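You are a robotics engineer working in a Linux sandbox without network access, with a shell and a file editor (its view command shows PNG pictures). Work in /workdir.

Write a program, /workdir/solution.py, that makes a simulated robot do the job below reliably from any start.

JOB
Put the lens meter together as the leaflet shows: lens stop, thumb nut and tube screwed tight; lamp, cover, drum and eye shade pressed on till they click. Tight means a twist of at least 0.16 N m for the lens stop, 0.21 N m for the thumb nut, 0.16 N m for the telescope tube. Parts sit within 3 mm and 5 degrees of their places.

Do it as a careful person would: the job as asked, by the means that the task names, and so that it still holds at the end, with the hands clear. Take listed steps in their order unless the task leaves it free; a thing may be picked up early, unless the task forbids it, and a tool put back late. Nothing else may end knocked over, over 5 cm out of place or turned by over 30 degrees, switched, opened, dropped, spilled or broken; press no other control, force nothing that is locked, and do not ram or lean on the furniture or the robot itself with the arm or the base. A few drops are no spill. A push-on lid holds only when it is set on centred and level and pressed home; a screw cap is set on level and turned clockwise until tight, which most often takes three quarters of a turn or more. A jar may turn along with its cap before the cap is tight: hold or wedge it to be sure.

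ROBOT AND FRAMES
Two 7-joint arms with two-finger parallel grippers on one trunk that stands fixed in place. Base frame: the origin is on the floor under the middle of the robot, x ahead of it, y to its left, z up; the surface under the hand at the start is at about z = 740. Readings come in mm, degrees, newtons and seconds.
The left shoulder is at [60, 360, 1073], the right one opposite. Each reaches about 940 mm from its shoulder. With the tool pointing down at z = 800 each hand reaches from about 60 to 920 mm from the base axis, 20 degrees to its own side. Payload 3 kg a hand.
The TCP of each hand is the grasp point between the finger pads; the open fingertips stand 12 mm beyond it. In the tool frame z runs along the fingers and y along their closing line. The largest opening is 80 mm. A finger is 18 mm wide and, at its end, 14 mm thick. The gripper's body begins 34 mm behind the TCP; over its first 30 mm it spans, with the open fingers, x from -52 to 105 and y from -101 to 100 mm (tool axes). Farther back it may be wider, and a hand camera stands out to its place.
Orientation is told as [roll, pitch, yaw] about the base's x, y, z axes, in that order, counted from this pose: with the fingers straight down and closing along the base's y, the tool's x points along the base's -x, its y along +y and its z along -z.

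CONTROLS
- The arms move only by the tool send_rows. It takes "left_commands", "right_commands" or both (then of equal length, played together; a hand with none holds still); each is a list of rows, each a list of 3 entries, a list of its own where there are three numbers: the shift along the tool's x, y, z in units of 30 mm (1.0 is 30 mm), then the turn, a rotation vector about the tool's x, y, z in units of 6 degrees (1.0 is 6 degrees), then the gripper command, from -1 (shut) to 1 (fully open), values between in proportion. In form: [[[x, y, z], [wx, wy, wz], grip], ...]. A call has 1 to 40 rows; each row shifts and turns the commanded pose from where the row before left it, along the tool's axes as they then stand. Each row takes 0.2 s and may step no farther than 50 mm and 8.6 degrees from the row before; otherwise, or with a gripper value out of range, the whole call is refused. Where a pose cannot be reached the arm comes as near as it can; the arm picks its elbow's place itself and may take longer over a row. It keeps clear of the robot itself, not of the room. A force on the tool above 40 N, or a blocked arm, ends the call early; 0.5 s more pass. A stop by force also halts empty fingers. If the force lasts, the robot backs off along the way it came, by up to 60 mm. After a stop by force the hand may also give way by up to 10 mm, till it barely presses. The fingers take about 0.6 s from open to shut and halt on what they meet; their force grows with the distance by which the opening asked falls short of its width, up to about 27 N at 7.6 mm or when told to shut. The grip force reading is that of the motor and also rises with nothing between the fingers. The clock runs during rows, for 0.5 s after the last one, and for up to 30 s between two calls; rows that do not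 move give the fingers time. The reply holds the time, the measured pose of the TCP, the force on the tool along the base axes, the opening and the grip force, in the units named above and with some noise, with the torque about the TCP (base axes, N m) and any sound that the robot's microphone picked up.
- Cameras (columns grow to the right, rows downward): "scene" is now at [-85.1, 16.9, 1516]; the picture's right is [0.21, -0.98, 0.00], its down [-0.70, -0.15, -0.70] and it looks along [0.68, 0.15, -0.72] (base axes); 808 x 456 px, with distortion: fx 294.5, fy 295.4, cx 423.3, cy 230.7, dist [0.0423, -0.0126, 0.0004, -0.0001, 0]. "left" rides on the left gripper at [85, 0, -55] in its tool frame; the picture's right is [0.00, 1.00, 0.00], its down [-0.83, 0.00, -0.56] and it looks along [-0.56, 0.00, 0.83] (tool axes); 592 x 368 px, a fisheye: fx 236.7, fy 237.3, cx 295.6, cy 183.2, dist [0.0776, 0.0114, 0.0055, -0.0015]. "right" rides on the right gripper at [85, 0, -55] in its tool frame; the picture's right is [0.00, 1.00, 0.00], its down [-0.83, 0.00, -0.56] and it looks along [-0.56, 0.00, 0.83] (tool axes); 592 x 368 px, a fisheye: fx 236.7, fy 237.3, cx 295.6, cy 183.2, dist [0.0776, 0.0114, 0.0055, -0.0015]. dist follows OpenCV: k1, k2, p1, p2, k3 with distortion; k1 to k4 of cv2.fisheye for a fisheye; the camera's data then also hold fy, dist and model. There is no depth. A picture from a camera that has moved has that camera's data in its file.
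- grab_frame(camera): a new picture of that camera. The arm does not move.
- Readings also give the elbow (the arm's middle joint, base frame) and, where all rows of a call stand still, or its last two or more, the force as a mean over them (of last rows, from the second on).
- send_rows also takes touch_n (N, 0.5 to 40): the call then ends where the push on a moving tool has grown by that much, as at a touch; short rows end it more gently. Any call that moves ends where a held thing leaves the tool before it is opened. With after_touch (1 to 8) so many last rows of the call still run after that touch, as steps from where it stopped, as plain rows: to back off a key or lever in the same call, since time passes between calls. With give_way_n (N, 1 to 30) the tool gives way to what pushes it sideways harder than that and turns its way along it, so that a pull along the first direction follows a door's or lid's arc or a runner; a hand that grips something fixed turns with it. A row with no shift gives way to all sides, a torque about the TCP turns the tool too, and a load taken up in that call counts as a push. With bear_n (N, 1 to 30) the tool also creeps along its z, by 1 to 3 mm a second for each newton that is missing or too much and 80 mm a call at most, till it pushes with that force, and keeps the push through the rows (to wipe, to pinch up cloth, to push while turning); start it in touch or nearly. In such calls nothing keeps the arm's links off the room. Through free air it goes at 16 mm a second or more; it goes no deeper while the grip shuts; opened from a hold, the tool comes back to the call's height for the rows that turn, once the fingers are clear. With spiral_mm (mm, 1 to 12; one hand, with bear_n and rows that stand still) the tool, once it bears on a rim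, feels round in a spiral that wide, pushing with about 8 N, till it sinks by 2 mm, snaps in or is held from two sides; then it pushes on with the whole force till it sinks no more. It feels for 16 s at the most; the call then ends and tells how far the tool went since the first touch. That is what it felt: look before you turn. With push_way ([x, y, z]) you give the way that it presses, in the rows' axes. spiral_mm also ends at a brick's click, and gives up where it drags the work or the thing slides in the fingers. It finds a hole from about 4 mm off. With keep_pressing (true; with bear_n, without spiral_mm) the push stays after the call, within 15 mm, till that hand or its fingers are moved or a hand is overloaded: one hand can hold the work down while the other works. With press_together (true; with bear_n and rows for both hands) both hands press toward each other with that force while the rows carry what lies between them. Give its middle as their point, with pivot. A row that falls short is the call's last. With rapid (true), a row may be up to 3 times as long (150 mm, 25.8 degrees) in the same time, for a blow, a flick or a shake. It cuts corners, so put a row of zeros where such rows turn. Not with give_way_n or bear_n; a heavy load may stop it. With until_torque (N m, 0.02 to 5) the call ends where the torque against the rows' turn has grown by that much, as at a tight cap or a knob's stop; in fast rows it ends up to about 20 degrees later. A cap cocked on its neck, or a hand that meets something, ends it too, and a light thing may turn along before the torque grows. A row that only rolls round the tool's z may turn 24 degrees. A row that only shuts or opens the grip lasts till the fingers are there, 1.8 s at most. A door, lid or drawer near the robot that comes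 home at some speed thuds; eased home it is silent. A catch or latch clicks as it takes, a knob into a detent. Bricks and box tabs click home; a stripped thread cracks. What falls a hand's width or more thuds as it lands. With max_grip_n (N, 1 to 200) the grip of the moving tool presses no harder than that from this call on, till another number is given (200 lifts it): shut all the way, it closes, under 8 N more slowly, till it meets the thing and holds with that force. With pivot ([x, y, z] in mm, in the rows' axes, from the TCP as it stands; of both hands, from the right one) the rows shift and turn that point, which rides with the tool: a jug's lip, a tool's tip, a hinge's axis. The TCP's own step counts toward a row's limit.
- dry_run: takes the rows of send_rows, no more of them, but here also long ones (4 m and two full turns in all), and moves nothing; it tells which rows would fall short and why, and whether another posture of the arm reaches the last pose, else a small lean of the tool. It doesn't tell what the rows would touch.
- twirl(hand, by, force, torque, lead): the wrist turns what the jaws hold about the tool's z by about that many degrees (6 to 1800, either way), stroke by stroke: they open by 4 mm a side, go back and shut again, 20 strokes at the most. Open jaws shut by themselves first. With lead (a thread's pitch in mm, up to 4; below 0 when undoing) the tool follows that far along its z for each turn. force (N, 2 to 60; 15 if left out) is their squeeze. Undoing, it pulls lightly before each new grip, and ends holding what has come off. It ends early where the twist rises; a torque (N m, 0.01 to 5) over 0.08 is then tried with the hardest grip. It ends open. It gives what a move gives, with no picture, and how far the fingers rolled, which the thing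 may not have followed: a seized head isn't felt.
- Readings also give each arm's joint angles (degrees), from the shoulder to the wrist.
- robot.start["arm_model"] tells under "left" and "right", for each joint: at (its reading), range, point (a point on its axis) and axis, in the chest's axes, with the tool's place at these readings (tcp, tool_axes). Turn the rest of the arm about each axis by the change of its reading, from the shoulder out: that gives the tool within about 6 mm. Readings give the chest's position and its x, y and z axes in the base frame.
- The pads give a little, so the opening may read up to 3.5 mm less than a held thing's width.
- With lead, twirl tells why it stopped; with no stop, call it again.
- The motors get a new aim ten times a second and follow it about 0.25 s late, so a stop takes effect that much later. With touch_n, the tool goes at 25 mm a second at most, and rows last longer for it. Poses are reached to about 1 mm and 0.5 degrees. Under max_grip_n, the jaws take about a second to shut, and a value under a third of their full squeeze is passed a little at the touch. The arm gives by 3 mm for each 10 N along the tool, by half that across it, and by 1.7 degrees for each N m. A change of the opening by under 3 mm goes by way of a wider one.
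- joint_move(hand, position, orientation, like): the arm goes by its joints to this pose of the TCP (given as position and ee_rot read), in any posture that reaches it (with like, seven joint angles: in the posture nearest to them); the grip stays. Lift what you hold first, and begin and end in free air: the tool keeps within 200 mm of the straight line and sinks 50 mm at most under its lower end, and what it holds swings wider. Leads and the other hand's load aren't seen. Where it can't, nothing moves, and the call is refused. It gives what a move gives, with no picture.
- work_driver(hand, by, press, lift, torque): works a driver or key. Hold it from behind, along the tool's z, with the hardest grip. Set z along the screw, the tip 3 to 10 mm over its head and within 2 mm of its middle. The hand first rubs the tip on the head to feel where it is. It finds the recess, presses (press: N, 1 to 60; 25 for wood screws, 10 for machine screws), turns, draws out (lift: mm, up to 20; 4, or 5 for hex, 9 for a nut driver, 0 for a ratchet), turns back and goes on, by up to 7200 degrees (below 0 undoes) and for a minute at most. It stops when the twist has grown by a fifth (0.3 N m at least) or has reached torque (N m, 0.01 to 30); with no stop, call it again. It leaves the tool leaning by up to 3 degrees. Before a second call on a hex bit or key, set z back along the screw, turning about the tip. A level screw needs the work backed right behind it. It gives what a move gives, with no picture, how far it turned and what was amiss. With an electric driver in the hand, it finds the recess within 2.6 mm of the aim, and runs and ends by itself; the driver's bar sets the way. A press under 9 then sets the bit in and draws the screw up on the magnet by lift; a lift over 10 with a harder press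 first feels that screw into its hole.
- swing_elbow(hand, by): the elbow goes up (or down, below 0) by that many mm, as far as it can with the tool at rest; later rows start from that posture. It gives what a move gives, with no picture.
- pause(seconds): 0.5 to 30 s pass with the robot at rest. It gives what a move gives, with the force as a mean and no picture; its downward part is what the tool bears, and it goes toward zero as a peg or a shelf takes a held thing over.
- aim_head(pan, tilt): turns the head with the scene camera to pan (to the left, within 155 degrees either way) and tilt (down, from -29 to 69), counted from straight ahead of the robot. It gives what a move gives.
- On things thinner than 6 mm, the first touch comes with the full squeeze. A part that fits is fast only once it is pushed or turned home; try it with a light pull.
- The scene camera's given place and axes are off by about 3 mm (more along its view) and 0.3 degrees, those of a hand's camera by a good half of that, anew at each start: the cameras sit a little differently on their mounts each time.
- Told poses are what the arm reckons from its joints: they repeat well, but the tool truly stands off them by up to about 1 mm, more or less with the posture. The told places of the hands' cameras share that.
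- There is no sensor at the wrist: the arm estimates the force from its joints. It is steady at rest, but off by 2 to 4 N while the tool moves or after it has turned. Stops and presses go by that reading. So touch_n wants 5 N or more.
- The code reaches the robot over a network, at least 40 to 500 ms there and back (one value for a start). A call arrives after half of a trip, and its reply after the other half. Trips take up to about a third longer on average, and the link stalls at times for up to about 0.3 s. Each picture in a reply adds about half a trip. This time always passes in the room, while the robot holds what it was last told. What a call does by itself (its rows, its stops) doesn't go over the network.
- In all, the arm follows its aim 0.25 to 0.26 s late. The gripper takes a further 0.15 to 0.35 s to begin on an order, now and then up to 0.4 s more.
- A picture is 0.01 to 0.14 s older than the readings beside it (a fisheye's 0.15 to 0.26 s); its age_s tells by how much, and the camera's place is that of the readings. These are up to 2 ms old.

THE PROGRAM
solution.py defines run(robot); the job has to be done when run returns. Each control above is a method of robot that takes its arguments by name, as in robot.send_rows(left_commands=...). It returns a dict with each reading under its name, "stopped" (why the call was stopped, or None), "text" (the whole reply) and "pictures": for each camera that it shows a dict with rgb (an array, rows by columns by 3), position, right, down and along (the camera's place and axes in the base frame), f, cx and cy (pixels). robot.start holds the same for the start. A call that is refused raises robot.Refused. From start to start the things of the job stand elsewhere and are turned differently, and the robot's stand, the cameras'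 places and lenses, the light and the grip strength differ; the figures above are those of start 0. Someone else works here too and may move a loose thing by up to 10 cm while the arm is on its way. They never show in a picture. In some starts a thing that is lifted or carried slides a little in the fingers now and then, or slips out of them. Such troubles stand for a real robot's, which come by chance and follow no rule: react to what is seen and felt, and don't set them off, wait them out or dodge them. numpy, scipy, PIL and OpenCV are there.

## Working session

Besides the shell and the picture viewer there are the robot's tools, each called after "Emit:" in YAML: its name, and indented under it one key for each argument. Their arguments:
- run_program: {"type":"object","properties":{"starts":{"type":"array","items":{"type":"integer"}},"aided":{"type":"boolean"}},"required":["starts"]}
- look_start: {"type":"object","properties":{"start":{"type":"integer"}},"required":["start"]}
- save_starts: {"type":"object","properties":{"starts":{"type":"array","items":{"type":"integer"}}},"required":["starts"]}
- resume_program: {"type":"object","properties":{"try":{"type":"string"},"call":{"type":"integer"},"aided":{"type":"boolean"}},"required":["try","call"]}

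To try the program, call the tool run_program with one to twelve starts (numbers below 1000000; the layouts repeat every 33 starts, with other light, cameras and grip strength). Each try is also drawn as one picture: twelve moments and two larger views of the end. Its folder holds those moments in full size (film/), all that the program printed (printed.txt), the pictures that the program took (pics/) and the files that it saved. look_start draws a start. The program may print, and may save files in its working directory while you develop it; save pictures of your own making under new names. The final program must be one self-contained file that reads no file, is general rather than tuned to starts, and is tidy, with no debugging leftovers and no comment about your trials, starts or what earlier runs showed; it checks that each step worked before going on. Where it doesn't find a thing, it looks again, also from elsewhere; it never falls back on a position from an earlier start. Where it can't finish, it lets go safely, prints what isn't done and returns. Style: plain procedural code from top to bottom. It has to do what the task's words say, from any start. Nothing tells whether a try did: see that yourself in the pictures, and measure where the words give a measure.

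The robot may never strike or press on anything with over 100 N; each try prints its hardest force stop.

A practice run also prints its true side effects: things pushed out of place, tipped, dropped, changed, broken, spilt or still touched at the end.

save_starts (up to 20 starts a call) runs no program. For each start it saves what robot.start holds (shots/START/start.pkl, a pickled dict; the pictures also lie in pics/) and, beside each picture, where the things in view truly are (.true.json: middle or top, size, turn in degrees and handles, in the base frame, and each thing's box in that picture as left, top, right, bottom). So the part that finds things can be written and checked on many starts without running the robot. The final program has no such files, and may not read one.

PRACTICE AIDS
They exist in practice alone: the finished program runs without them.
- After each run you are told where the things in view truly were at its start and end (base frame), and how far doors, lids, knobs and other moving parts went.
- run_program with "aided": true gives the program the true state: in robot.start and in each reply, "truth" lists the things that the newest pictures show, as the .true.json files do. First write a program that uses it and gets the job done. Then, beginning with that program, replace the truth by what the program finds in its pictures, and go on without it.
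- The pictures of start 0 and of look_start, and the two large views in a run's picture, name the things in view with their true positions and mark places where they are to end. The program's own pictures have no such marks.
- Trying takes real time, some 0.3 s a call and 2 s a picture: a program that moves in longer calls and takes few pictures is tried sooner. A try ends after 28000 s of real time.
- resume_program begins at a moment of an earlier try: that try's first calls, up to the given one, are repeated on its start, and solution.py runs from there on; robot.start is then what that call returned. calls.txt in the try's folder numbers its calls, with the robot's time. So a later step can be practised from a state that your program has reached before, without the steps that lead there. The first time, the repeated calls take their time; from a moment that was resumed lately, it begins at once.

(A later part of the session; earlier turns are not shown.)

```bash
cd /workdir && cat src/a_model.py src/b_fit.py
```

```text
"""Put the hand lens meter together as its leaflet shows.

Lengths are in mm and angles in degrees; a pose is a 4 x 4 matrix.
"""
import contextlib
import itertools

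import cv2
import numpy as np
from scipy.spatial import ConvexHull
from scipy.spatial.transform import Rotation

# ---------------------------------------------------------------- shapes

# A solid is (form, x, y, a, b, bottom, top, paint). A "box" is a by b wide and
# a "cone" has radius a below and b above; a "slot" or "bore" is a hollow of such a
# form in the solids just before it.
SHAPES = {
    "mat": [("box", 0, 0, 300, 680, -0.5, 0, "mat")],
    "finger pads": [("box", 0.4, side * 44.1, 17.5, 8.2, -5.6, 10, "black") for side in (-1, 1)],
    "base": [
        ("box", 0, 0, 152, 186, 1, 40, "cream"),
        ("box", -43, -69, 47, 23, 40, 43, "black"),
        ("box", 0, 71, 66, 38, 40, 124, "cream"),
        ("cone", 0, 71, 4, 4, 124, 166, None),
        ("cone", -24, 71, 3, 3, 124, 136, None),
        ("cone", 24, 71, 3, 3, 124, 136, None),
        ("cone", 0, -7, 11, 11, 40, 65, None),
        ("cone", -42, 30, 5.5, 5.5, 40, 88, None),
        ("cone", 42, 30, 5.5, 5.5, 40, 88, None),
        ("cone", -42, 30, 3, 3, 88, 102, None),
        ("cone", 42, 30, 3, 3, 88, 102, None),
        ("box", 58, 5, 15.6, 15.6, 40, 72, "cream"),
        ("box", 58, 5, 10, 10, 72, 96, None),
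        ("cone", -54, -11, 4, 4, 40, 51, None),
        ("box", 58, -42, 25.6, 63.6, 40, 45, "cream"),
        ("slot", 58, -42, 19.2, 57.2, 40, 45, None),
        ("bore", -54, -69, 7.5, 7.5, 10, 43, None),
        ("bore", -32, -69, 7.5, 7.5, 10, 43, None),
        ("bore", 0, -7, 6.4, 6.4, 45, 65, "black"),
    ],
    "lamp": [("cone", 0, 0, 8, 8, 13, 24, "green"), ("cone", 0, 0, 6, 6, 0, 13, "brass")],
    "battery": [("cone", 0, 0, 7, 7, 0, 31, "green"), ("cone", 0, 0, 7, 7, 31, 48, "brass")],
    "wheel": [("cone", 0, 0, 28, 28, 0, 12, "white"), ("bore", 0, 0, 11.6, 11.6, 0, 12, None)],
    "cover": [("box", 0, 0, 53.2, 29.2, 0, 22.8, "blue"), ("slot", 0, 0, 48, 24, 0, 20, None)],
    "drum": [("cone", 0, 0, 16.5, 16.5, 0, 20, "orange"), ("bore", 0, 0, 4.4, 4.4, 0, 12, None)],
    "stop": [
        ("cone", 0, 0, 16.6, 16.6, 0, 29, "black"),
        ("cone", 0, 0, 16.6, 7, 29, 45, "black"),
    ],
    "table": [
        ("box", 0, 0, 112, 14, 0, 18, "teal"),
        ("bore", -42, 0, 3.5, 3.5, 0, 18, None),
        ("bore", 42, 0, 3.5, 3.5, 0, 18, None),
    ],
    "pad": [("box", 0, 0, 18, 56, 0, 14, None), ("box", 0, 0, 15, 53, 14, 14.6, "purple")],
    "arm": [
        ("box", 0, 0, 20, 20, 0, 20, "yellow"),
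        ("box", 0, -43, 16, 66, 0, 12, "yellow"),
        ("slot", 0, 0, 10.8, 10.8, 0, 20, None),
        ("bore", 0, -28, 2.4, 2.4, 0, 12, None),
        ("bore", 0, -47, 2.4, 2.4, 0, 12, None),
        ("bore", 0, -66, 2.4, 2.4, 0, 12, None),
    ],
    "pin": [("cone", 0, 0, 5, 5, 11.5, 25.6, "red"), ("cone", 0, 0, 2, 2, 0, 11.5, None)],
    "bridge": [
        ("box", 0, 0, 72, 42, 0, 26, "cream"),
        ("box", 0, -41.5, 32, 41, 0, 10, "cream"),
        ("cone", 0, -78, 20, 20, 0, 10, "cream"),
        ("bore", 0, -78, 13.4, 13.4, 0, 10, None),
        ("bore", 0, 0, 4.7, 4.7, 0, 26, None),
        ("bore", -24, 0, 3.4, 3.4, 0, 26, None),
        ("bore", 24, 0, 3.4, 3.4, 0, 26, None),
    ],
    "tube": [
        ("cone", 0, 0, 16, 16, 9, 45, "steel"),
        ("cone", 0, 0, 12.5, 12.5, 0, 9, "brass"),
        ("bore", 0, 0, 11, 11, 0, 45, "black"),
    ],
    "nut": [
        ("cone", 0, 0, 15, 15, 5, 15, "brass"),
        ("cone", 0, 0, 8, 8, 0, 5, "brass"),
        ("bore", 0, 0, 4.3, 4.3, 0, 15, None),
    ],
    "eyepiece": [
        ("cone", 0, 0, 14.8, 14.8, 13.5, 26, "blue"),
        ("cone", 0, 0, 10, 10, 0, 13.5, "steel"),
        ("cone", 0, 0, 12, 12, 26, 32, "black"),
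        ("bore", 0, 0, 8.3, 8.3, 31.9, 32, None),
    ],
    "shade": [
        ("cone", 0, 0, 15.8, 15.8, 0, 7, "black"),
        ("cone", 0, 0, 15.8, 19, 7, 15, "black"),
        ("bore", 0, 0, 12.5, 17, 7, 15, "black"),
        ("bore", 0, 0, 12.5, 12.5, 0, 7, "black"),
    ],
}

# The bench and its fittings, counted from the mat: the top, the rack, the glasses
# and their case, the scrap tray, the neighbour's work, the wall and, as flights of
# steps, the two leaning leaflets.
WALL = 362
FIXTURES = [
    ("box", 200, 0, 760, 2400, -30, 0, None),
    ("box", -111, 205, 44, 198, 0, 19, None),
    ("box", 38, -450, 350, 64, 0, 30, None),
    ("box", 38, -535, 350, 110, 0, 52, None),
    ("box", 30, -750, 200, 200, 0, 45, None),
    ("box", 200, -750, 160, 200, 0, 230, None),
    ("box", -55, 590, 145, 395, 0, 35, None),
    ("box", -70, 640, 150, 190, 0, 150, None),
    ("box", WALL + 100, 0, 200, 2400, 0, 900, None),
    *[("box", x + 0.52 * top, y, 100, 424, 0, top, None)
      for x, y in ((224, -172), (128, 612)) for top in range(10, 271, 10)],
]

# The hand behind its fingers, in the tool frame: body, plug, camera and wrist.
HAND = [
    ("box", 0, 0, 41, 204, -46, -34, None),
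    ("box", 0, 0, 52, 206, -70, -46, None),
    ("box", 0, 0, 64, 206, -126, -70, None),
    ("box", -39, 0, 28, 44, -84, -43, None),
    ("box", 93, 0, 46, 48, -100, -46, None),
    ("box", 50, 0, 40, 44, -105, -68, None),
    ("box", -45, 0, 88, 52, -155, -112, None),
    ("box", 0, 0, 90, 90, -250, -105, None),
]

ROUND = {"lamp", "battery", "wheel", "drum", "stop", "pin", "tube", "nut", "eyepiece", "shade"}
LOPSIDED = {"arm", "bridge"}

# What is known so far: the robot, its last readings and where things are.
NOW = {}

# ---------------------------------------------------------------- poses

TABLE_Z = 740.0
DECK = 40.0
DOWN = np.diag([-1.0, 1.0, -1.0, 1.0])


def shift(x=0.0, y=0.0, z=0.0):
    pose = np.eye(4)
    pose[:3, 3] = x, y, z
    return pose


def turn(x=0.0, y=0.0, z=0.0):
    pose = np.eye(4)
    pose[:3, :3] = cv2.Rodrigues(np.radians([x, y, z]))[0]
    return pose


def inverse(pose):
    return np.linalg.inv(pose)


def carry(pose, points):
    return np.asarray(points, float) @ pose[:3, :3].T + pose[:3, 3]


def unit(vectors):
    return vectors / (np.linalg.norm(vectors, axis=-1, keepdims=True) + 1e-12)


def turn_of(pose):
    return Rotation.from_matrix(pose[:3, :3]).as_rotvec(degrees=True)


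def apart(a, b):
    """Distance and angle between two poses."""
    return np.linalg.norm(a[:3, 3] - b[:3, 3]), np.linalg.norm(turn_of(inverse(a) @ b))


def hollow(solid):
    return solid[0] in ("bore", "slot")


def square(solid):
    return solid[0] in ("box", "slot")


# ---------------------------------------------------------------- cameras


def told_pose(picture):
    pose = shift(*picture["position"])
    u, _, v = np.linalg.svd(np.array([picture["right"], picture["down"], picture["along"]]).T)
    pose[:3, :3] = u @ v
    return pose


def make_view(name, picture, tool_pose, width):
    """A picture, with the pose and the finger opening of the tool that carries the camera."""
    return dict(picture, name=name, tool=tool_pose, width=width, rgb=np.float32(picture["rgb"]))


def eye_pose(view):
    return view["tool"] @ NOW["mount"][view["name"]]


def to_pixels(view, points):
    x, y, z = np.moveaxis(carry(inverse(eye_pose(view)), points), -1, 0)
    k = view["dist"]
    r = np.hypot(x, y) + 1e-9
    if view["model"] == "fisheye":
        t = np.minimum(np.arctan2(r, z), 1.7)
        bent = t * np.polyval([k[3], k[2], k[1], k[0], 1], t * t)
    else:
        t = np.minimum(r / np.maximum(z, 1e-3), 2.0)
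        bent = t * np.polyval([k[4], k[1], k[0], 1], t * t)
    return np.stack([x * bent / r * view["f"] + view["cx"], y * bent / r * view["fy"] + view["cy"]], -1)


def to_rays(view, pixels):
    """Directions of a hand camera's pixels in the base frame."""
    flat = (np.asarray(pixels, float) - [view["cx"], view["cy"]]) / [view["f"], view["fy"]]
    k = view["dist"]
    known = np.linspace(0, 1.7, 600)
    t = np.interp(np.linalg.norm(flat, axis=-1, keepdims=True),
                  known * np.polyval([k[3], k[2], k[1], k[0], 1], known ** 2), known)
    return np.concatenate([unit(flat) * np.sin(t), np.cos(t)], -1) @ eye_pose(view)[:3, :3].T


def in_picture(view, pixels):
    height, width = view["rgb"].shape[:2]
    u, v = pixels[..., 0], pixels[..., 1]
    inside = (u > 3) & (u < width - 4) & (v > 3) & (v < height - 4)
    return inside & (np.hypot(u - view["cx"], v - view["cy"]) < 0.485 * width)


def sample(image, pixels, how=cv2.INTER_LINEAR):
    pixels = np.float32(pixels)
    return cv2.remap(image, pixels[..., 0], pixels[..., 1], how)


# ---------------------------------------------------------------- what a shape looks like


def span(solid, eye, rays):
    """Distances at which rays from the eye enter and leave a solid."""
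    _, x, y, a, b, bottom, top, _ = solid
    skin = 0.03 if hollow(solid) else -0.03
    start = eye - [x, y, (bottom + top) / 2]
    rays = rays + 1e-9
    axes = [0, 1, 2] if square(solid) else [2]
    half = np.array([a, b, top - bottom])[axes] / 2 + skin
    one, two = (-half - start[axes]) / rays[:, axes], (half - start[axes]) / rays[:, axes]
    enter, leave = np.minimum(one, two).max(1), np.maximum(one, two).min(1)
    if square(solid):
        return enter, leave
    growth = (b - a) / (top - bottom) * rays[:, 2]
    radius = (a + b) / 2 + skin + (b - a) / (top - bottom) * start[2]
    qa = rays[:, 0] ** 2 + rays[:, 1] ** 2 - growth ** 2
    qb = rays[:, :2] @ start[:2] - radius * growth
    root = qb ** 2 - qa * (start[:2] @ start[:2] - radius ** 2)
    reach = np.sqrt(np.maximum(root, 0))
    near = np.where((qa < 0) & (growth < 0), -np.inf, (-qb - reach) / qa)
    far = np.where((qa < 0) & (growth > 0), np.inf, (-qb + reach) / qa)
    return np.maximum(enter, near), np.minimum(leave, far)


def cast(solids, pose, eye, rays):
    """For each ray: how far it gets into a shape's space, and which solid stops it."""
    eye, rays = carry(inverse(pose), eye), rays @ pose[:3, :3]
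    depth, which = np.full(len(rays), np.inf), np.full(len(rays), -1)
    holes = []
    for i in reversed(range(len(solids))):
        enter, leave = span(solids[i], eye, rays)
        if hollow(solids[i]):
            holes = [(i, enter, leave)] + (holes if holes and holes[0][0] == i + 1 else [])
        elif np.any(enter < leave):
            met = np.full(len(rays), i)
            for j, opens, ends in holes:
                through = (opens <= enter) & (enter < ends)
                enter, met = np.where(through, ends, enter), np.where(through, j, met)
            nearer = (enter < leave) & (enter > 0) & (enter < depth)
            depth, which = np.where(nearer, enter, depth), np.where(nearer, met, which)
    return depth, which


def line_points(start, end, step):
    start, end = np.array(start, float), np.array(end, float)
    count = max(1, int(np.linalg.norm(end - start) / step))
    along = (np.arange(count)[:, None] + 0.5) / count
    return np.c_[start + along * (end - start), np.tile(unit(end - start), (count, 1))]


def creases(solids, step):
    """Points along a shape's sharp edges, each followed by the edge's direction."""
    key = (tuple(solids), step)
    if key not in NOW["creases"]:
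        found = []
        for solid in solids:
            _, x, y, a, b, bottom, top, _ = solid
            levels = [(b, top), (a, bottom)] if top - bottom > 1 else [(b, top)]
            if square(solid):
                corners = [(x + i * a / 2, y + j * b / 2) for i, j in ((-1, -1), (1, -1), (1, 1), (-1, 1))]
                for one, two in zip(corners, corners[1:] + corners[:1]):
                    found += [line_points((*one, z), (*two, z), step) for _, z in levels]
                    if top - bottom > 5:
                        found.append(line_points((*one, bottom), (*one, top), step))
                continue
            for radius, z in levels:
                t = np.linspace(0, 2 * np.pi, max(8, int(6.3 * radius / step)), endpoint=False)
                found.append(np.c_[x + radius * np.cos(t), y + radius * np.sin(t), z + 0 * t,
                                   -np.sin(t), np.cos(t), 0 * t])
        NOW["creases"][key] = np.unique(np.vstack(found), axis=0)
    return NOW["creases"][key]


def flanks(solids, eye, step):
    """Like creases, for the lines where round solids turn away from the eye."""
    found = []
    for solid in solids:
        form, x, y, a, b, bottom, top, _ = solid
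        east, north, up = eye - [x, y, bottom]
        lean = (a + (b - a) / (top - bottom) * up) / (np.hypot(east, north) + 1e-9)
        if form == "cone" and abs(lean) < 1:
            for side in (-1, 1):
                t = np.arctan2(north, east) + side * np.arccos(lean)
                found.append(line_points((x + a * np.cos(t), y + a * np.sin(t), bottom),
                                         (x + b * np.cos(t), y + b * np.sin(t), top), step))
    return found


def own_hand(view):
    """The hand as far as it hides things from its own camera."""
    solids = [("box", 0, 0, 50, 206, -110, -33, None)]
    for side in (-1, 1):
        solids.append(("box", 0, side * (view["width"] / 2 + 7.5), 20, 17, -12, 13, None))
        solids.append(("box", 0, side * (view["width"] / 2 + 17), 23, 22, -35, -6, None))
    return solids, view["tool"]


def unhidden(view, points, screens):
    """Which points the camera sees past the screens, a list of (solids, pose)."""
    eye = eye_pose(view)[:3, 3]
    distance = np.linalg.norm(points - eye, axis=1)
    seen = in_picture(view, to_pixels(view, points))
    for solids, pose in screens:
        if seen.any():
            seen[seen] = cast(solids, pose, eye, unit(points[seen] - eye))[0] > distance[seen] - 0.4
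    return seen


def outline(view, solids, pose, screens):
    """The edge points of a shape that a view shows, their pixels and their normals there.

    The last result is the share of the edges that the screens leave in sight.
    """
    eye = carry(inverse(pose), eye_pose(view)[:3, 3])
    step = float(np.clip(round(np.linalg.norm(eye) / 110), 1, 4))
    edges = np.vstack([creases(solids, step)] + flanks(solids, eye, step))
    distance = np.linalg.norm(edges[:, :3] - eye, axis=1)
    edges = edges[cast(solids, np.eye(4), eye, unit(edges[:, :3] - eye))[0] > distance - 0.4]
    seen = unhidden(view, carry(pose, edges[:, :3]), screens)
    edges = edges[seen]
    points = carry(pose, edges[:, :3])
    pixels = to_pixels(view, points)
    along = unit(to_pixels(view, carry(pose, edges[:, :3] + 0.1 * edges[:, 3:])) - pixels)
    return points, pixels, along[:, ::-1] * [-1, 1], seen.sum() / max(1, len(seen))


# ---------------------------------------------------------------- fitting shapes to pictures


def nearest_edges(view, pixels, normals, reach):
    """Offset along each normal to the picture's edge there, and that edge's strength from 0 to 1."""
    steps = np.arange(-reach - 1, reach + 1.1, 0.25)
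    lines = pixels[:, None] + normals[:, None] * steps[:, None]
    sideways = (normals[:, ::-1] * [-1, 1])[:, None]
    colours = sum(sample(view["rgb"], lines + side * sideways, cv2.INTER_CUBIC) for side in (-1, 0, 1)) / 3
    change = np.linalg.norm(colours[:, 6:] - colours[:, :-6], axis=2)
    before, middle, after = change[:, :-2], change[:, 1:-1], change[:, 2:]
    steps = steps[4:-4]
    merit = ((middle >= before) & (middle > after)) * middle * np.exp(-1.4 * (steps / reach) ** 2)
    at = np.arange(len(pixels)), merit.argmax(1)
    fine = 0.125 * (before[at] - after[at]) / (before[at] - 2 * middle[at] + after[at] - 1e-6)
    strength = np.clip((middle[at] - 9) / 30, 0, 1) * (merit[at] > 0)
    return steps[at[1]] + np.clip(fine, -0.2, 0.2), strength


def edge_pulls(view, solids, pose, screens, reach, frame):
    """Normal equations for the shift and turn, in the frame's axes, that lays a shape on its picture."""
    points, pixels, normals, _ = outline(view, solids, pose, screens)
    if not len(points):
        return np.zeros((6, 6)), np.zeros(6), np.zeros(0)
    offsets, strength = nearest_edges(view, pixels, normals, reach)
    slopes = np.stack([((to_pixels(view, points + 0.05 * axis) - pixels) * normals).sum(1) / 0.05
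                       for axis in frame[:3, :3].T], 1)
    slopes = np.c_[slopes, np.radians(np.cross(carry(inverse(frame), points), slopes))]
    weights = strength / (1 + (offsets / max(0.4, 0.7 * reach - 0.9)) ** 2)
    weighted = slopes.T * weights
    return weighted @ slopes, weighted @ offsets, np.minimum(1, 2 * strength) * (abs(offsets) < 0.9)


def fit(solids, pose, views, slack, reaches, frame=None, screens=()):
    """Lay a shape on the edges in the views; give its pose and the share of its edges found.

    slack tells how far it may shift along and turn about the axes of the frame.
    """
    frame = shift(*pose[:3, 3]) if frame is None else frame
    stiffness = np.diag(1 / np.maximum(slack, 1e-4) ** 2)
    moved, fitted, found = np.zeros(6), pose, []
    for reach in reaches:
        matrix, vector, found = stiffness.copy(), -stiffness @ moved, [np.zeros(1)]
        for view in views:
            pulls = edge_pulls(view, solids, fitted, [own_hand(view), *screens], reach, frame)
            matrix, vector, found = matrix + pulls[0], vector + pulls[1], found + [pulls[2]]
        moved += np.linalg.solve(matrix, vector)
        fitted = frame @ shift(*moved[:3]) @ turn(*moved[3:]) @ inverse(frame) @ pose
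    return fitted, np.concatenate(found).mean()
```

```bash
cd /workdir && cat src/c_find.py src/d_room.py
```

```text
# ---------------------------------------------------------------- colours

# Log brightness against the mat and its spread; red over green and blue over
# yellow; the spread of these two along and across the hue.
PAINTS = {
    "mat": (-0.1, 0.25, -0.09, 0.14, 0.05, 0.035),
    "cream": (0.25, 0.3, 0.02, -0.09, 0.028, 0.018),
    "white": (0.45, 0.22, 0.0, -0.01, 0.022, 0.02),
    "steel": (-0.1, 0.4, -0.01, 0.03, 0.08, 0.035),
    "black": (-1.2, 0.33, -0.02, 0.05, 0.13, 0.07),
    "brass": (-0.2, 0.5, 0.17, -0.7, 0.24, 0.07),
    "yellow": (0.0, 0.45, 0.14, -0.92, 0.25, 0.07),
    "orange": (-0.2, 0.4, 0.53, -0.84, 0.22, 0.08),
    "red": (-0.4, 0.35, 0.82, -0.42, 0.27, 0.1),
    "purple": (-0.3, 0.35, 0.37, 0.47, 0.17, 0.08),
    "blue": (-0.45, 0.4, -0.36, 0.7, 0.18, 0.09),
    "teal": (-0.4, 0.45, -0.6, 0.35, 0.17, 0.08),
    "green": (-0.7, 0.55, -0.45, -0.1, 0.15, 0.14),
}


def tones(view):
    logs = np.log(cv2.GaussianBlur(view["rgb"], (0, 0), 0.7) + 10)
    return logs @ np.float32([[1 / 3, 1, -0.5], [1 / 3, -1, -0.5], [1 / 3, 0, 1]])


def likeness(view, paint):
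    """For each pixel, from 0 to 1, how much it looks like the paint."""
    if paint not in view:
        light, light_spread, red, blue, along, across = PAINTS[paint]
        hue = unit(np.array([red, blue]))
        scale = np.float32([[1 / light_spread, 0, 0], [0, *hue / along], [0, *hue[::-1] * [-1, 1] / across]])
        off = (tones(view) - np.float32(NOW["cast"][view["name"]] + [light, red, blue])) @ scale.T
        view[paint] = 1 / (1 + ((off ** 2).sum(2) / 5) ** 2)
    return view[paint]


def edge_maps(view):
    """For eight directions of the normal, how much each pixel looks like an edge."""
    if "edges" not in view:
        logs = np.log(cv2.GaussianBlur(view["rgb"], (0, 0), 0.8) + 40)
        east, south = cv2.Sobel(logs, -1, 1, 0) / 8, cv2.Sobel(logs, -1, 0, 1) / 8
        slope = [np.linalg.norm(east * float(np.cos(t)) + south * float(np.sin(t)), axis=2)
                 for t in np.arange(8) * np.pi / 8]
        clear = np.maximum(np.array(slope) - 1.5 * np.roll(slope, 4, 0), 0)
        view["edges"] = np.uint8(255 * np.minimum(1, 1.25 * clear / (clear + 0.03)))
    return view["edges"]


def lattice(xs, ys, z=0.0):
    return np.stack(np.broadcast_arrays(*np.meshgrid(xs, ys, indexing="ij"), z), -1).astype(float)


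def learn_cast(views):
    """Take each camera's brightness and colour cast from how it shows the mat."""
    points = carry(NOW["mat"], lattice(np.arange(-140, 141, 10), np.arange(-330, 331, 10))).reshape(-1, 3)
    for name in {view["name"] for view in views}:
        seen = [sample(tones(view), to_pixels(view, points)[None])[0][unhidden(view, points, [own_hand(view)])]
                for view in views if view["name"] == name]
        seen = np.vstack(seen)
        bluer = seen[seen[:, 2] > np.percentile(seen[:, 2], 75) - 0.07]
        NOW["cast"][name] = np.median(bluer, 0) - [0, *PAINTS["mat"][2:4]]


# ---------------------------------------------------------------- finding things

# Patches by which a thing is first noticed: paint, middle, least and most area.
MARKS = {
    "base": [("black", (-43, -69, 43), 200, 1600), ("blue", (-43, -69, 55), 400, 2900)],
    "lamp": [("green", (0, 0, 19), 60, 500)],
    "battery": [("green", (0, 0, 14), 60, 750), ("brass", (0, 0, 41), 70, 520)],
    "wheel": [("white", (0, 0, 8), 500, 3000)],
    "cover": [("blue", (0, 0, 11), 400, 2900)],
    "drum": [("orange", (0, 0, 10), 300, 1600)],
    "stop": [("black", (0, 0, 20), 400, 2200)],
    "table": [("teal", (0, 0, 9), 200, 3500)],
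    "pad": [("purple", (0, 0, 14), 150, 1200)],
    "arm": [("yellow", (0, -28, 8), 500, 2700)],
    "pin": [("red", (0, 0, 19), 35, 330)],
    "bridge": [("cream", (0, -22, 16), 1500, 8000), ("black", (0, 0, 25), 15, 110)],
    "tube": [("black", (0, 0, 44), 100, 600), ("brass", (0, 0, 3), 60, 600)],
    "nut": [("brass", (0, 0, 10), 250, 1200), ("yellow", (0, 0, 10), 250, 1200)],
    "eyepiece": [("blue", (0, 0, 20), 100, 1300)],
    "shade": [("black", (0, 0, 8), 300, 1800)],
}


def find_mat(views):
    """The pose of the blue work mat, or None."""
    points = lattice(np.arange(100, 1200, 5), np.arange(-1000, 1000, 5), TABLE_Z)
    blue = np.zeros(points.shape[:2], np.float32)
    for view in views:
        tone, pixels = tones(view), to_pixels(view, points)
        grey = np.median(tone[tone[..., 0] > np.percentile(tone[..., 0], 45)], 0)
        light, red, bluish = np.moveaxis(sample(tone, pixels) - grey, -1, 0)
        like = (light > -0.8) & (red < -0.03) & (bluish > 0.09) & (bluish < 0.4) & in_picture(view, pixels)
        blue = np.maximum(blue, like)
    best, pose = 0.3, None
    for yaw in range(-44, 45, 2):
        x, y, _ = np.moveaxis(abs(carry(turn(z=-yaw), lattice(*[np.arange(-400, 401, 5)] * 2))), -1, 0)
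        inside, around = (x <= 150) & (y <= 340), (x <= 180) & (y <= 370)
        match = cv2.filter2D(blue, -1, np.float32(2.0 * inside - around) / inside.sum())
        if match.max() > best:
            best, pose = match.max(), shift(*points.reshape(-1, 3)[match.argmax()]) @ turn(z=yaw)
    return pose


def solids_of(kind):
    """A thing's solids; those of the base take in all that sits on it."""
    fitted = NOW["fitted"] if kind == "base" else []
    return SHAPES[kind] + [(s[0], s[1] + x, s[2] + y, s[3], s[4], s[5] + z, s[6] + z, s[7])
                           for part, (x, y, z) in fitted for s in SHAPES[part]]


def corners(kind):
    return creases([solid for solid in SHAPES[kind] if not hollow(solid)], 2.0)[:, :3]


def middle(kind):
    solids = [solid for solid in SHAPES[kind] if not hollow(solid)]
    weights = [s[3] * s[4] * (s[6] - s[5]) * (1 if square(s) else np.pi) for s in solids]
    return np.average([(s[1], s[2], (s[5] + s[6]) / 2) for s in solids], 0, weights)


def rests(kind):
    """The poses in which a part can lie on a level surface at z = 0, upright first."""
    planes, centre = ConvexHull(corners(kind)).equations, middle(kind)
    downs, poses = [np.array([0, 0, -1.0])], [np.eye(4)]
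    for plane in planes[np.argsort(-planes[:, :3] @ centre - planes[:, 3])]:
        foot = centre - (plane[:3] @ centre + plane[3]) * plane[:3]
        down = np.array([np.hypot(*plane[:2]), 0, plane[2]]) if kind in ROUND else plane[:3]
        if (planes[:, :3] @ foot + planes[:, 3]).max() < 0.05 and max(np.dot(downs, down)) < 0.9:
            axis = unit(np.cross(down, [0, 0, -1]) + [0, 1e-6, 0])
            downs.append(down)
            poses.append(shift(z=-plane[3]) @ turn(*axis * np.degrees(np.arccos(np.clip(-down[2], -1, 1)))))
    return poses


def match(view, kind, pose, screens, moves):
    """How well the view shows the thing at the pose shifted by each move, and how much of it is in sight."""
    solids, screens, eye = solids_of(kind), [own_hand(view), *screens], eye_pose(view)[:3, 3]
    if kind == "finger pads":
        screens = []
    points, pixels, normals, share = outline(view, solids, pose, screens)
    if share < 0.2 or len(points) < 8:
        return np.zeros(len(moves)), 0.0

    def moved(points):
        at = to_pixels(view, points)
        slopes = np.stack([to_pixels(view, points + axis) - at for axis in np.eye(3)])
        at = np.rint(at + np.tensordot(moves, slopes, 1)).astype(int)
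        return at[..., 1].clip(0, view["rgb"].shape[0] - 1), at[..., 0].clip(0, view["rgb"].shape[1] - 1)

    ways = np.rint(np.arctan2(normals[:, 1], normals[:, 0]) * 8 / np.pi).astype(int) % 8
    edges = edge_maps(view)[(ways, *moved(points))].mean(1) / 255
    low, high = pixels.min(0), pixels.max(0)
    step = max(1.0, np.sqrt(np.prod(high - low)) / 20)
    rim = int(np.ceil(2.5 / step)) + 1
    area = lattice(*[np.arange(a - rim * step, b + rim * step, step) for a, b in zip(low, high)])
    rays = to_rays(view, area[..., :2].reshape(-1, 2))
    depth, which = cast(solids, pose, eye, rays)
    surface = eye + rays * np.where(which < 0, np.linalg.norm(points.mean(0) - eye), depth)[:, None]
    seen = unhidden(view, surface, screens)
    paints = np.array([solid[7] or "" for solid in solids] + [""])[which]
    inside = [likeness(view, paint)[moved(surface[seen & (paints == paint)])] for paint in set(paints[seen]) - {""}]
    shape = np.uint8(which >= 0).reshape(area.shape[:2])
    beyond = cv2.dilate(shape, None, iterations=rim) > cv2.dilate(shape, None, iterations=rim - 1)
    beyond = beyond.ravel() & seen
    if not inside or not beyond.any():
        return np.zeros(len(moves)), 0.0
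    spill = likeness(view, MARKS[kind][0][0] if kind in MARKS else solids[0][7])[moved(surface[beyond])].mean(1)
    return np.sqrt(edges * np.hstack(inside).mean(1)) * (1 - 0.7 * spill), share


def presence(views, kind, pose, screens):
    """How well the views show the thing at the pose, by its colours and by how exactly its edges lie."""
    edges = fit(solids_of(kind), pose, views, [0.3, 0.3, 0, 0, 0, 0], (1.5, 1.5), screens=screens)[1]
    return (best_match(views, kind, [pose], screens, spread(0.6, 3))[0] + edges) / 2


def nearest_views(views, point, screens, count):
    views = [view for view in views if unhidden(view, point[None], [own_hand(view), *screens])[0]]
    return sorted(views, key=lambda view: np.linalg.norm(eye_pose(view)[:3, 3] - point))[:count]


def spread(reach, count=11, heights=(0,)):
    """Shifts by up to reach along x and y, at each of the heights."""
    return np.array(list(itertools.product(*[np.linspace(-reach, reach, count)] * 2, heights)))


def best_match(views, kind, poses, screens, moves):
    """The best score and pose among the poses, each shifted by each of the moves."""
    best = 0.0, poses[0]
    for pose in poses:
        results = [match(view, kind, pose, screens, moves) for view in views]
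        scores = sum(score * share for score, share in results) / max(0.8, sum(share for _, share in results))
        if np.max(scores) > best[0]:
            best = scores.max(), shift(*moves[scores.argmax()]) @ pose
    return best


def spun(pose, point, angle):
    """The pose turned about the vertical through a point."""
    return shift(*point) @ turn(z=angle) @ shift(*-np.asarray(point)) @ pose


def on_bench(point):
    x, y, _ = carry(inverse(NOW["mat"]), point)
    return -210 < x < 370 and -620 < y < 560


def noticed(views, kind, rest, screens, within):
    """Places of the patches that could be marks of the thing lying in a rest, with their views and marks."""
    found = []
    for paint, mark, least, most in MARKS[kind]:
        for view, level in itertools.product(views, (0.5, 0.75)):
            _, _, sizes, centres = cv2.connectedComponentsWithStats(np.uint8(likeness(view, paint) > level))
            eye, rays = eye_pose(view)[:3, 3], to_rays(view, centres)
            depth = (carry(rest, mark)[2] - eye[2]) / np.minimum(rays[:, 2], -1e-3)
            places, areas = eye + rays * depth[:, None], sizes[:, 4] * (depth / view["f"]) ** 2
            likely = (areas > least) & (areas < most) & (sizes[:, 4] > 6) & (depth < 520)
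            for i in np.flatnonzero(likely & unhidden(view, places, [own_hand(view), *screens])):
                if within(places[i]):
                    found.append((depth[i], places[i], view, mark))
    kept = []
    for _, place, view, mark in sorted(found, key=lambda entry: entry[0]):
        if all(np.linalg.norm(place - other[0]) > 6 or mark != other[2] for other in kept):
            kept.append((place, view, mark))
    return kept


def even(kind, pose):
    """Whether a thing in this pose looks the same from all sides."""
    return kind in ROUND and abs(pose[2, 2]) > 0.99


def refined(views, kind, pose, screens, reach=7):
    """The score and the pose of a thing that lies about at the pose."""
    centre, yaws = carry(pose, middle(kind)), [0] if even(kind, pose) else range(-8, 9, 2)
    near = nearest_views(views, centre, screens, 3) or views[-1:]
    pose = best_match(near, kind, [spun(pose, centre, yaw) for yaw in yaws], screens, spread(reach))[1]
    slack = [3, 3, 0, 0, 0, 0 if even(kind, pose) else 4]
    pose = fit(solids_of(kind), pose, near, slack, (3, 2, 1.5), shift(*centre), screens)[0]
    return best_match(near, kind, [pose], screens, spread(0.5, 5))[0], pose


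def candidates(views, kind, poses, screens, within=on_bench):
    """Scores and poses of what looks like the thing in one of the resting poses."""
    found = []
    for rest in poses:
        rough, kept = [], []
        for place, view, mark in noticed(views, kind, rest, screens, within):
            pose = shift(*place - carry(rest, mark)) @ rest
            tries = [spun(pose, place, yaw) for yaw in range(0, 1 if even(kind, rest) else 360, 12)]
            rough.append(best_match([view], kind, tries, screens, spread(9)))
        for score, pose in sorted(rough, key=lambda entry: -entry[0])[:10]:
            if score > 0.3 and not any(np.all(np.less(apart(pose, other), (5, 15))) for other in kept):
                kept.append(pose)
        found += [refined(views, kind, pose, screens) for pose in kept]
    return found


def crossings(views, kind, screens, within):
    """Places, at any height, where two views show a patch that could be a mark of the thing; each with its mark."""
    found = []
    for (paint, mark, least, most), view, level in itertools.product(MARKS[kind], views, (0.4, 0.7)):
        _, _, sizes, centres = cv2.connectedComponentsWithStats(np.uint8(likeness(view, paint) > level))
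        eye, rays = eye_pose(view)[:3, 3], to_rays(view, centres)
        depths = (TABLE_Z + np.arange(3, 170, 1.5) - eye[2]) / np.minimum(rays[:, 2:], -0.1)
        places, areas = eye + rays[:, None] * depths[..., None], sizes[:, 4:] * (depths / view["f"]) ** 2
        known = np.min([cast(solids, pose, eye, rays)[0] for solids, pose in [own_hand(view), *screens]], 0)
        support = sum(sample(cv2.GaussianBlur(likeness(other, paint), (0, 0), 0.6 * np.sqrt(least)),
                             to_pixels(other, places)) for other in views if other is not view)
        support = support * (areas > 0.6 * least) * (areas < most) * (depths < known[:, None] - 4)
        for row, weights in zip(places, support):
            if weights.max() > 0.35 and within(row[weights.argmax()]):
                found.append((weights.max(), np.average(row, 0, weights > 0.85 * weights.max()), mark))
    groups = []
    for _, place, mark in sorted(found, key=lambda entry: -entry[0]):
        near = [places for places, other in groups if other == mark and np.linalg.norm(place - places[0]) < 14]
        if near:
            near[0].append(place)
        else:
            groups.append(([place], mark))
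    return [(np.median(places, 0), mark) for places, mark in sorted(groups, key=lambda group: -len(group[0]))[:3]]


def attitudes(kind):
    """Turns that between them come within about 15 degrees of any in which a thing may lie."""
    rolls = [0] if kind in ROUND else np.arange(0, 360 if kind in LOPSIDED else 180, 22.5)
    return [turn(z=yaw) @ turn(y=tilt) @ turn(z=roll) for tilt in np.arange(0, 181, 22.5) for roll in rolls
            for yaw in np.linspace(0, 360, int(16 * np.sin(np.radians(tilt))) + 2)[1:]]


def tumbled(views, kind, screens, within):
    """Poses of what looks like the thing, lying at any height and in any way."""
    found, moves = [], spread(6, 5, np.linspace(-6, 6, 5))
    for place, mark in crossings(views, kind, screens, within):
        poses = [shift(*place) @ attitude @ shift(*np.negative(mark)) for attitude in attitudes(kind)]
        for some, count in ((nearest_views(views, place, screens, 1), len(poses) // 4), (views, 12)):
            rough = [best_match(some, kind, [pose], screens, moves) for pose in poses]
            order = np.argsort([-score for score, _ in rough])[:count]
            poses = [poses[i] for i in order]
        for pose in [rough[i][1] for i in order if rough[i][0] > 0.2]:
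            for reaches in (9, 7, 5, 4), (5, 4, 3, 2, 1.5):
                frame = shift(*carry(pose, middle(kind)))
                pose = fit(SHAPES[kind], pose, views, [4, 4, 4, 12, 12, 12], reaches, frame, screens)[0]
            found.append(pose @ turn(z=np.degrees(np.arctan2(-pose[2, 1], -pose[2, 0])) * (kind in ROUND)))
    return found


def calibrate(views):
    """Correct a hand camera's told place by where its pictures show the open fingers."""
    hand = views[0]["name"]
    moves = spread(4.5, 19, np.linspace(-4.5, 4.5, 19))
    scores = sum(match(view, "finger pads", view["tool"], [], moves @ view["tool"][:3, :3].T)[0] for view in views)
    off = moves[scores.argmax()]
    for reach in (2, 1.5, 1.5, 1.5):
        pulls = [edge_pulls(view, SHAPES["finger pads"], view["tool"] @ shift(*off), [], reach, view["tool"])
                 for view in views]
        off = off + np.linalg.solve(sum(p[0] for p in pulls)[:3, :3] + np.eye(3), sum(p[1] for p in pulls)[:3])
    NOW["mount"][hand] = shift(*-off) @ NOW["mount"][hand]


# ---------------------------------------------------------------- room for the hand

MARGINS = (1, 2, 4, 7, 11, 16)


def standing(but=None):
    """The meter and the loose parts, as a list of (solids, pose)."""
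    loose = [(SHAPES[part["kind"]], part["pose"]) for part in NOW["loose"] if part is not but]
    return loose + ([(solids_of("base"), NOW["base"])] if NOW["base"] is not None else [])


def forget(part):
    NOW["loose"] = [other for other in NOW["loose"] if other is not part]


def slices(solid):
    """A solid that narrows toward its top, cut into layers."""
    form, x, y, a, b, bottom, top, paint = solid
    if form != "cone" or a <= b:
        return [solid]
    radii, levels = np.linspace(a, b, 6), np.linspace(bottom, top, 6)
    return [(form, x, y, *radii[i:i + 2], *levels[i:i + 2], paint) for i in range(5)]


def relief(but=None):
    """Maps of how high things stand on the bench, widened by each of the margins."""
    layers = [carry(pose, creases([layer], max(1.0, layer[3] / 50))[:, :3])
              for solids, pose in [(FIXTURES, NOW["mat"]), *standing(but)]
              for solid in solids if not hollow(solid) for layer in slices(solid)]
    heights = np.zeros((1300, 2200), np.float32)
    for points in sorted(layers, key=lambda points: points[:, 2].max()):
        hull = cv2.convexHull(np.int32(np.rint(points[:, 1::-1] + [1100, 0])))
        cv2.fillConvexPoly(heights, hull, points[:, 2].max())
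    maps = []
    for growth in np.diff((0, *MARGINS)):
        heights = cv2.dilate(heights, cv2.getStructuringElement(cv2.MORPH_ELLIPSE, (2 * growth + 1,) * 2))
        maps.append(heights)
    return maps


def skin(solids, step):
    """Points all over the faces of boxes."""
    found = []
    for _, x, y, a, b, bottom, top, _ in solids:
        ends = (x - a / 2, x + a / 2), (y - b / 2, y + b / 2), (bottom, top)
        points = np.stack(np.meshgrid(*[np.linspace(*end, int(np.ptp(end) / step) + 2) for end in ends]), -1)
        outer = np.ones(points.shape[:3], bool)
        outer[1:-1, 1:-1, 1:-1] = False
        found.append(points[outer])
    return np.vstack(found)


def fingers(opening):
    return skin([("box", 0, side * (opening + thick) / 2, wide, thick, back, front, None) for side in (-1, 1)
                 for wide, thick, back, front in ((18, 14, 2, 12), (19, 18, -10, 2), (20, 22, -20, -10),
                                                  (21, 26.5, -34, -20))], 5)


def cells(points):
    return np.int32(points[..., 0] + 0.5).clip(0, 1299), np.int32(points[..., 1] + 1100.5).clip(0, 2199)


def sunk(heights, poses, points):
    """For each pose, how far the points that ride with it reach down into a height map."""
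    depths = []
    for some in np.array_split(np.float32(poses), len(poses) // 50 + 1):
        carried = (some[:, :3, :3] @ np.float32(points).T + some[:, :3, 3:]).swapaxes(1, 2)
        depths.append((heights[cells(carried)] - carried[..., 2]).max(1))
    return np.concatenate(depths)


def crowding(maps, poses, opening):
    """For each tool pose, a cost that grows as the hand nears things; infinite where it meets them."""
    body, tips = skin(HAND, 7), fingers(opening)
    cost = np.zeros(len(poses))
    near_tips = near_body = np.arange(len(poses))
    for heights, margin, tip_cost, body_cost in zip(maps[::-1], MARGINS[::-1], (0.05, 0.1, 0.4, 1.2, 3, np.inf),
                                                    (0.2, 0.4, 1, 3, 8, np.inf)):
        near_tips, near_body = [some[sunk(heights, poses[some], points) > -clear]
                                for some, points, clear in ((near_tips, tips, 1), (near_body, body, margin))]
        cost[near_tips] += tip_cost
        cost[near_body] += body_cost
    return cost


# ---------------------------------------------------------------- reach of the arms


def yaw_of(poses):
    """The turn of a tool about the vertical, told by its closing line."""
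    return np.degrees(np.arctan2(-poses[..., 0, 1], poses[..., 1, 1]))


def wrapped(angles):
    return (angles + 180) % 360 - 180


def side_of(hand):
    return 1 if hand == "left" else -1


def shoulder(hand):
    return carry(NOW["chest"], NOW["arms"][hand]["point"][0])


def bearing(hand, poses):
    away = poses[..., :3, 3] - shoulder(hand)
    return np.degrees(np.arctan2(away[..., 1], away[..., 0]))


def wound(hand, poses):
    """The yaw of tool poses, counted so that the wrist can turn straight from one to another."""
    middle_yaw = bearing(hand, poses) - 45 * side_of(hand)
    return middle_yaw + wrapped(yaw_of(poses) - middle_yaw)


def chain(hand, angles):
    """For rows of joint angles: the joints' points, their axes and the tool's pose."""
    arm = NOW["arms"][hand]
    pose, points, axes = np.tile(NOW["chest"], (len(angles), 1, 1)), [], []
    for change, point, axis in zip((angles - arm["at"]).T, arm["point"], arm["axis"]):
        points.append(pose[:, :3, :3] @ point + pose[:, :3, 3])
        axes.append(pose[:, :3, :3] @ axis)
        step = np.tile(np.eye(4), (len(angles), 1, 1))
        step[:, :3, :3] = Rotation.from_rotvec(np.outer(change, axis), degrees=True).as_matrix()
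        step[:, :3, 3] = point - step[:, :3, :3] @ point
        pose = pose @ step
    return np.stack(points, 1), np.stack(axes, 1), pose @ arm["tool"]


def postures(hand, poses):
    """Joint angles, elbow up, for tool poses, and whether each is reached."""
    limits, side = np.array(NOW["arms"][hand]["range"]).T, side_of(hand)
    angles = np.tile([0.0, 30, 0, 100, 0, 50, 0], (len(poses), 1))
    angles[:, 0] = -side * bearing(hand, poses)
    angles[:, 6] = side * (wound(hand, poses) - bearing(hand, poses))
    ease = np.array([1, 1, 0.35, 1, 1, 1, 1])
    for _ in range(14):
        points, axes, tools = chain(hand, angles)
        turns = Rotation.from_matrix(poses[:, :3, :3] @ tools[:, :3, :3].swapaxes(1, 2)).as_rotvec()
        error = np.c_[(poses - tools)[:, :3, 3] / 300, turns]
        slopes = np.dstack([np.cross(axes, tools[:, None, :3, 3] - points) / 300, axes]) * ease[:, None]
        step = slopes @ np.linalg.solve(slopes.swapaxes(1, 2) @ slopes + 1e-3 * np.eye(6), error[..., None])
        step = np.degrees(step[..., 0]) * ease
        angles = np.clip(angles + step / np.maximum(1, abs(step).max(1, keepdims=True) / 20), *limits)
    return angles, abs(error).max(1) < 0.003


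def strain(hand, maps, poses):
    """For each tool pose, a cost that grows near poses that failed and near the arm's limits; infinite beyond."""
    angles, reached = postures(hand, poses)
    low, high = np.array(NOW["arms"][hand]["range"]).T
    low[3] = 31
    spare = np.minimum(angles - low, high - angles)
    points = chain(hand, angles)[0]
    underside = 62 * unit(lattice(*[np.arange(-3, 4)] * 2, -2.5)).reshape(-1, 3)
    for share in (0, 0.2, 0.4, 0.6, 0.8):
        forearm = np.tile(np.eye(4), (len(poses), 1, 1))
        forearm[:, :3, 3] = points[:, 4] + share * (points[:, 3] - points[:, 4])
        reached &= sunk(maps[-1], forearm, underside) < -8
    cost = (np.maximum(0, 1 - spare / 25) ** 2).sum(1) * 3 + (angles[:, 4] / 70) ** 2 + abs(angles[:, 6]) / 300
    cost += np.maximum(0, 20 - angles[:, 1]) / 20
    for failed in NOW["failed"][hand]:
        off = abs(poses - failed)
        cost += 3 * ((off[:, :2, 3].max(1) < 30) & (off[:, :3, :3].max((1, 2)) < 0.35))
    return np.where(reached & np.all(spare > [4, 4, 4, 1, 4, 4, 4], 1), cost, np.inf)


def trouble(hand, maps, poses, opening):
    cost = crowding(maps, poses, opening)
    free = np.isfinite(cost)
    if free.any():
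        cost[free] += strain(hand, maps, poses[free])
    return cost
```

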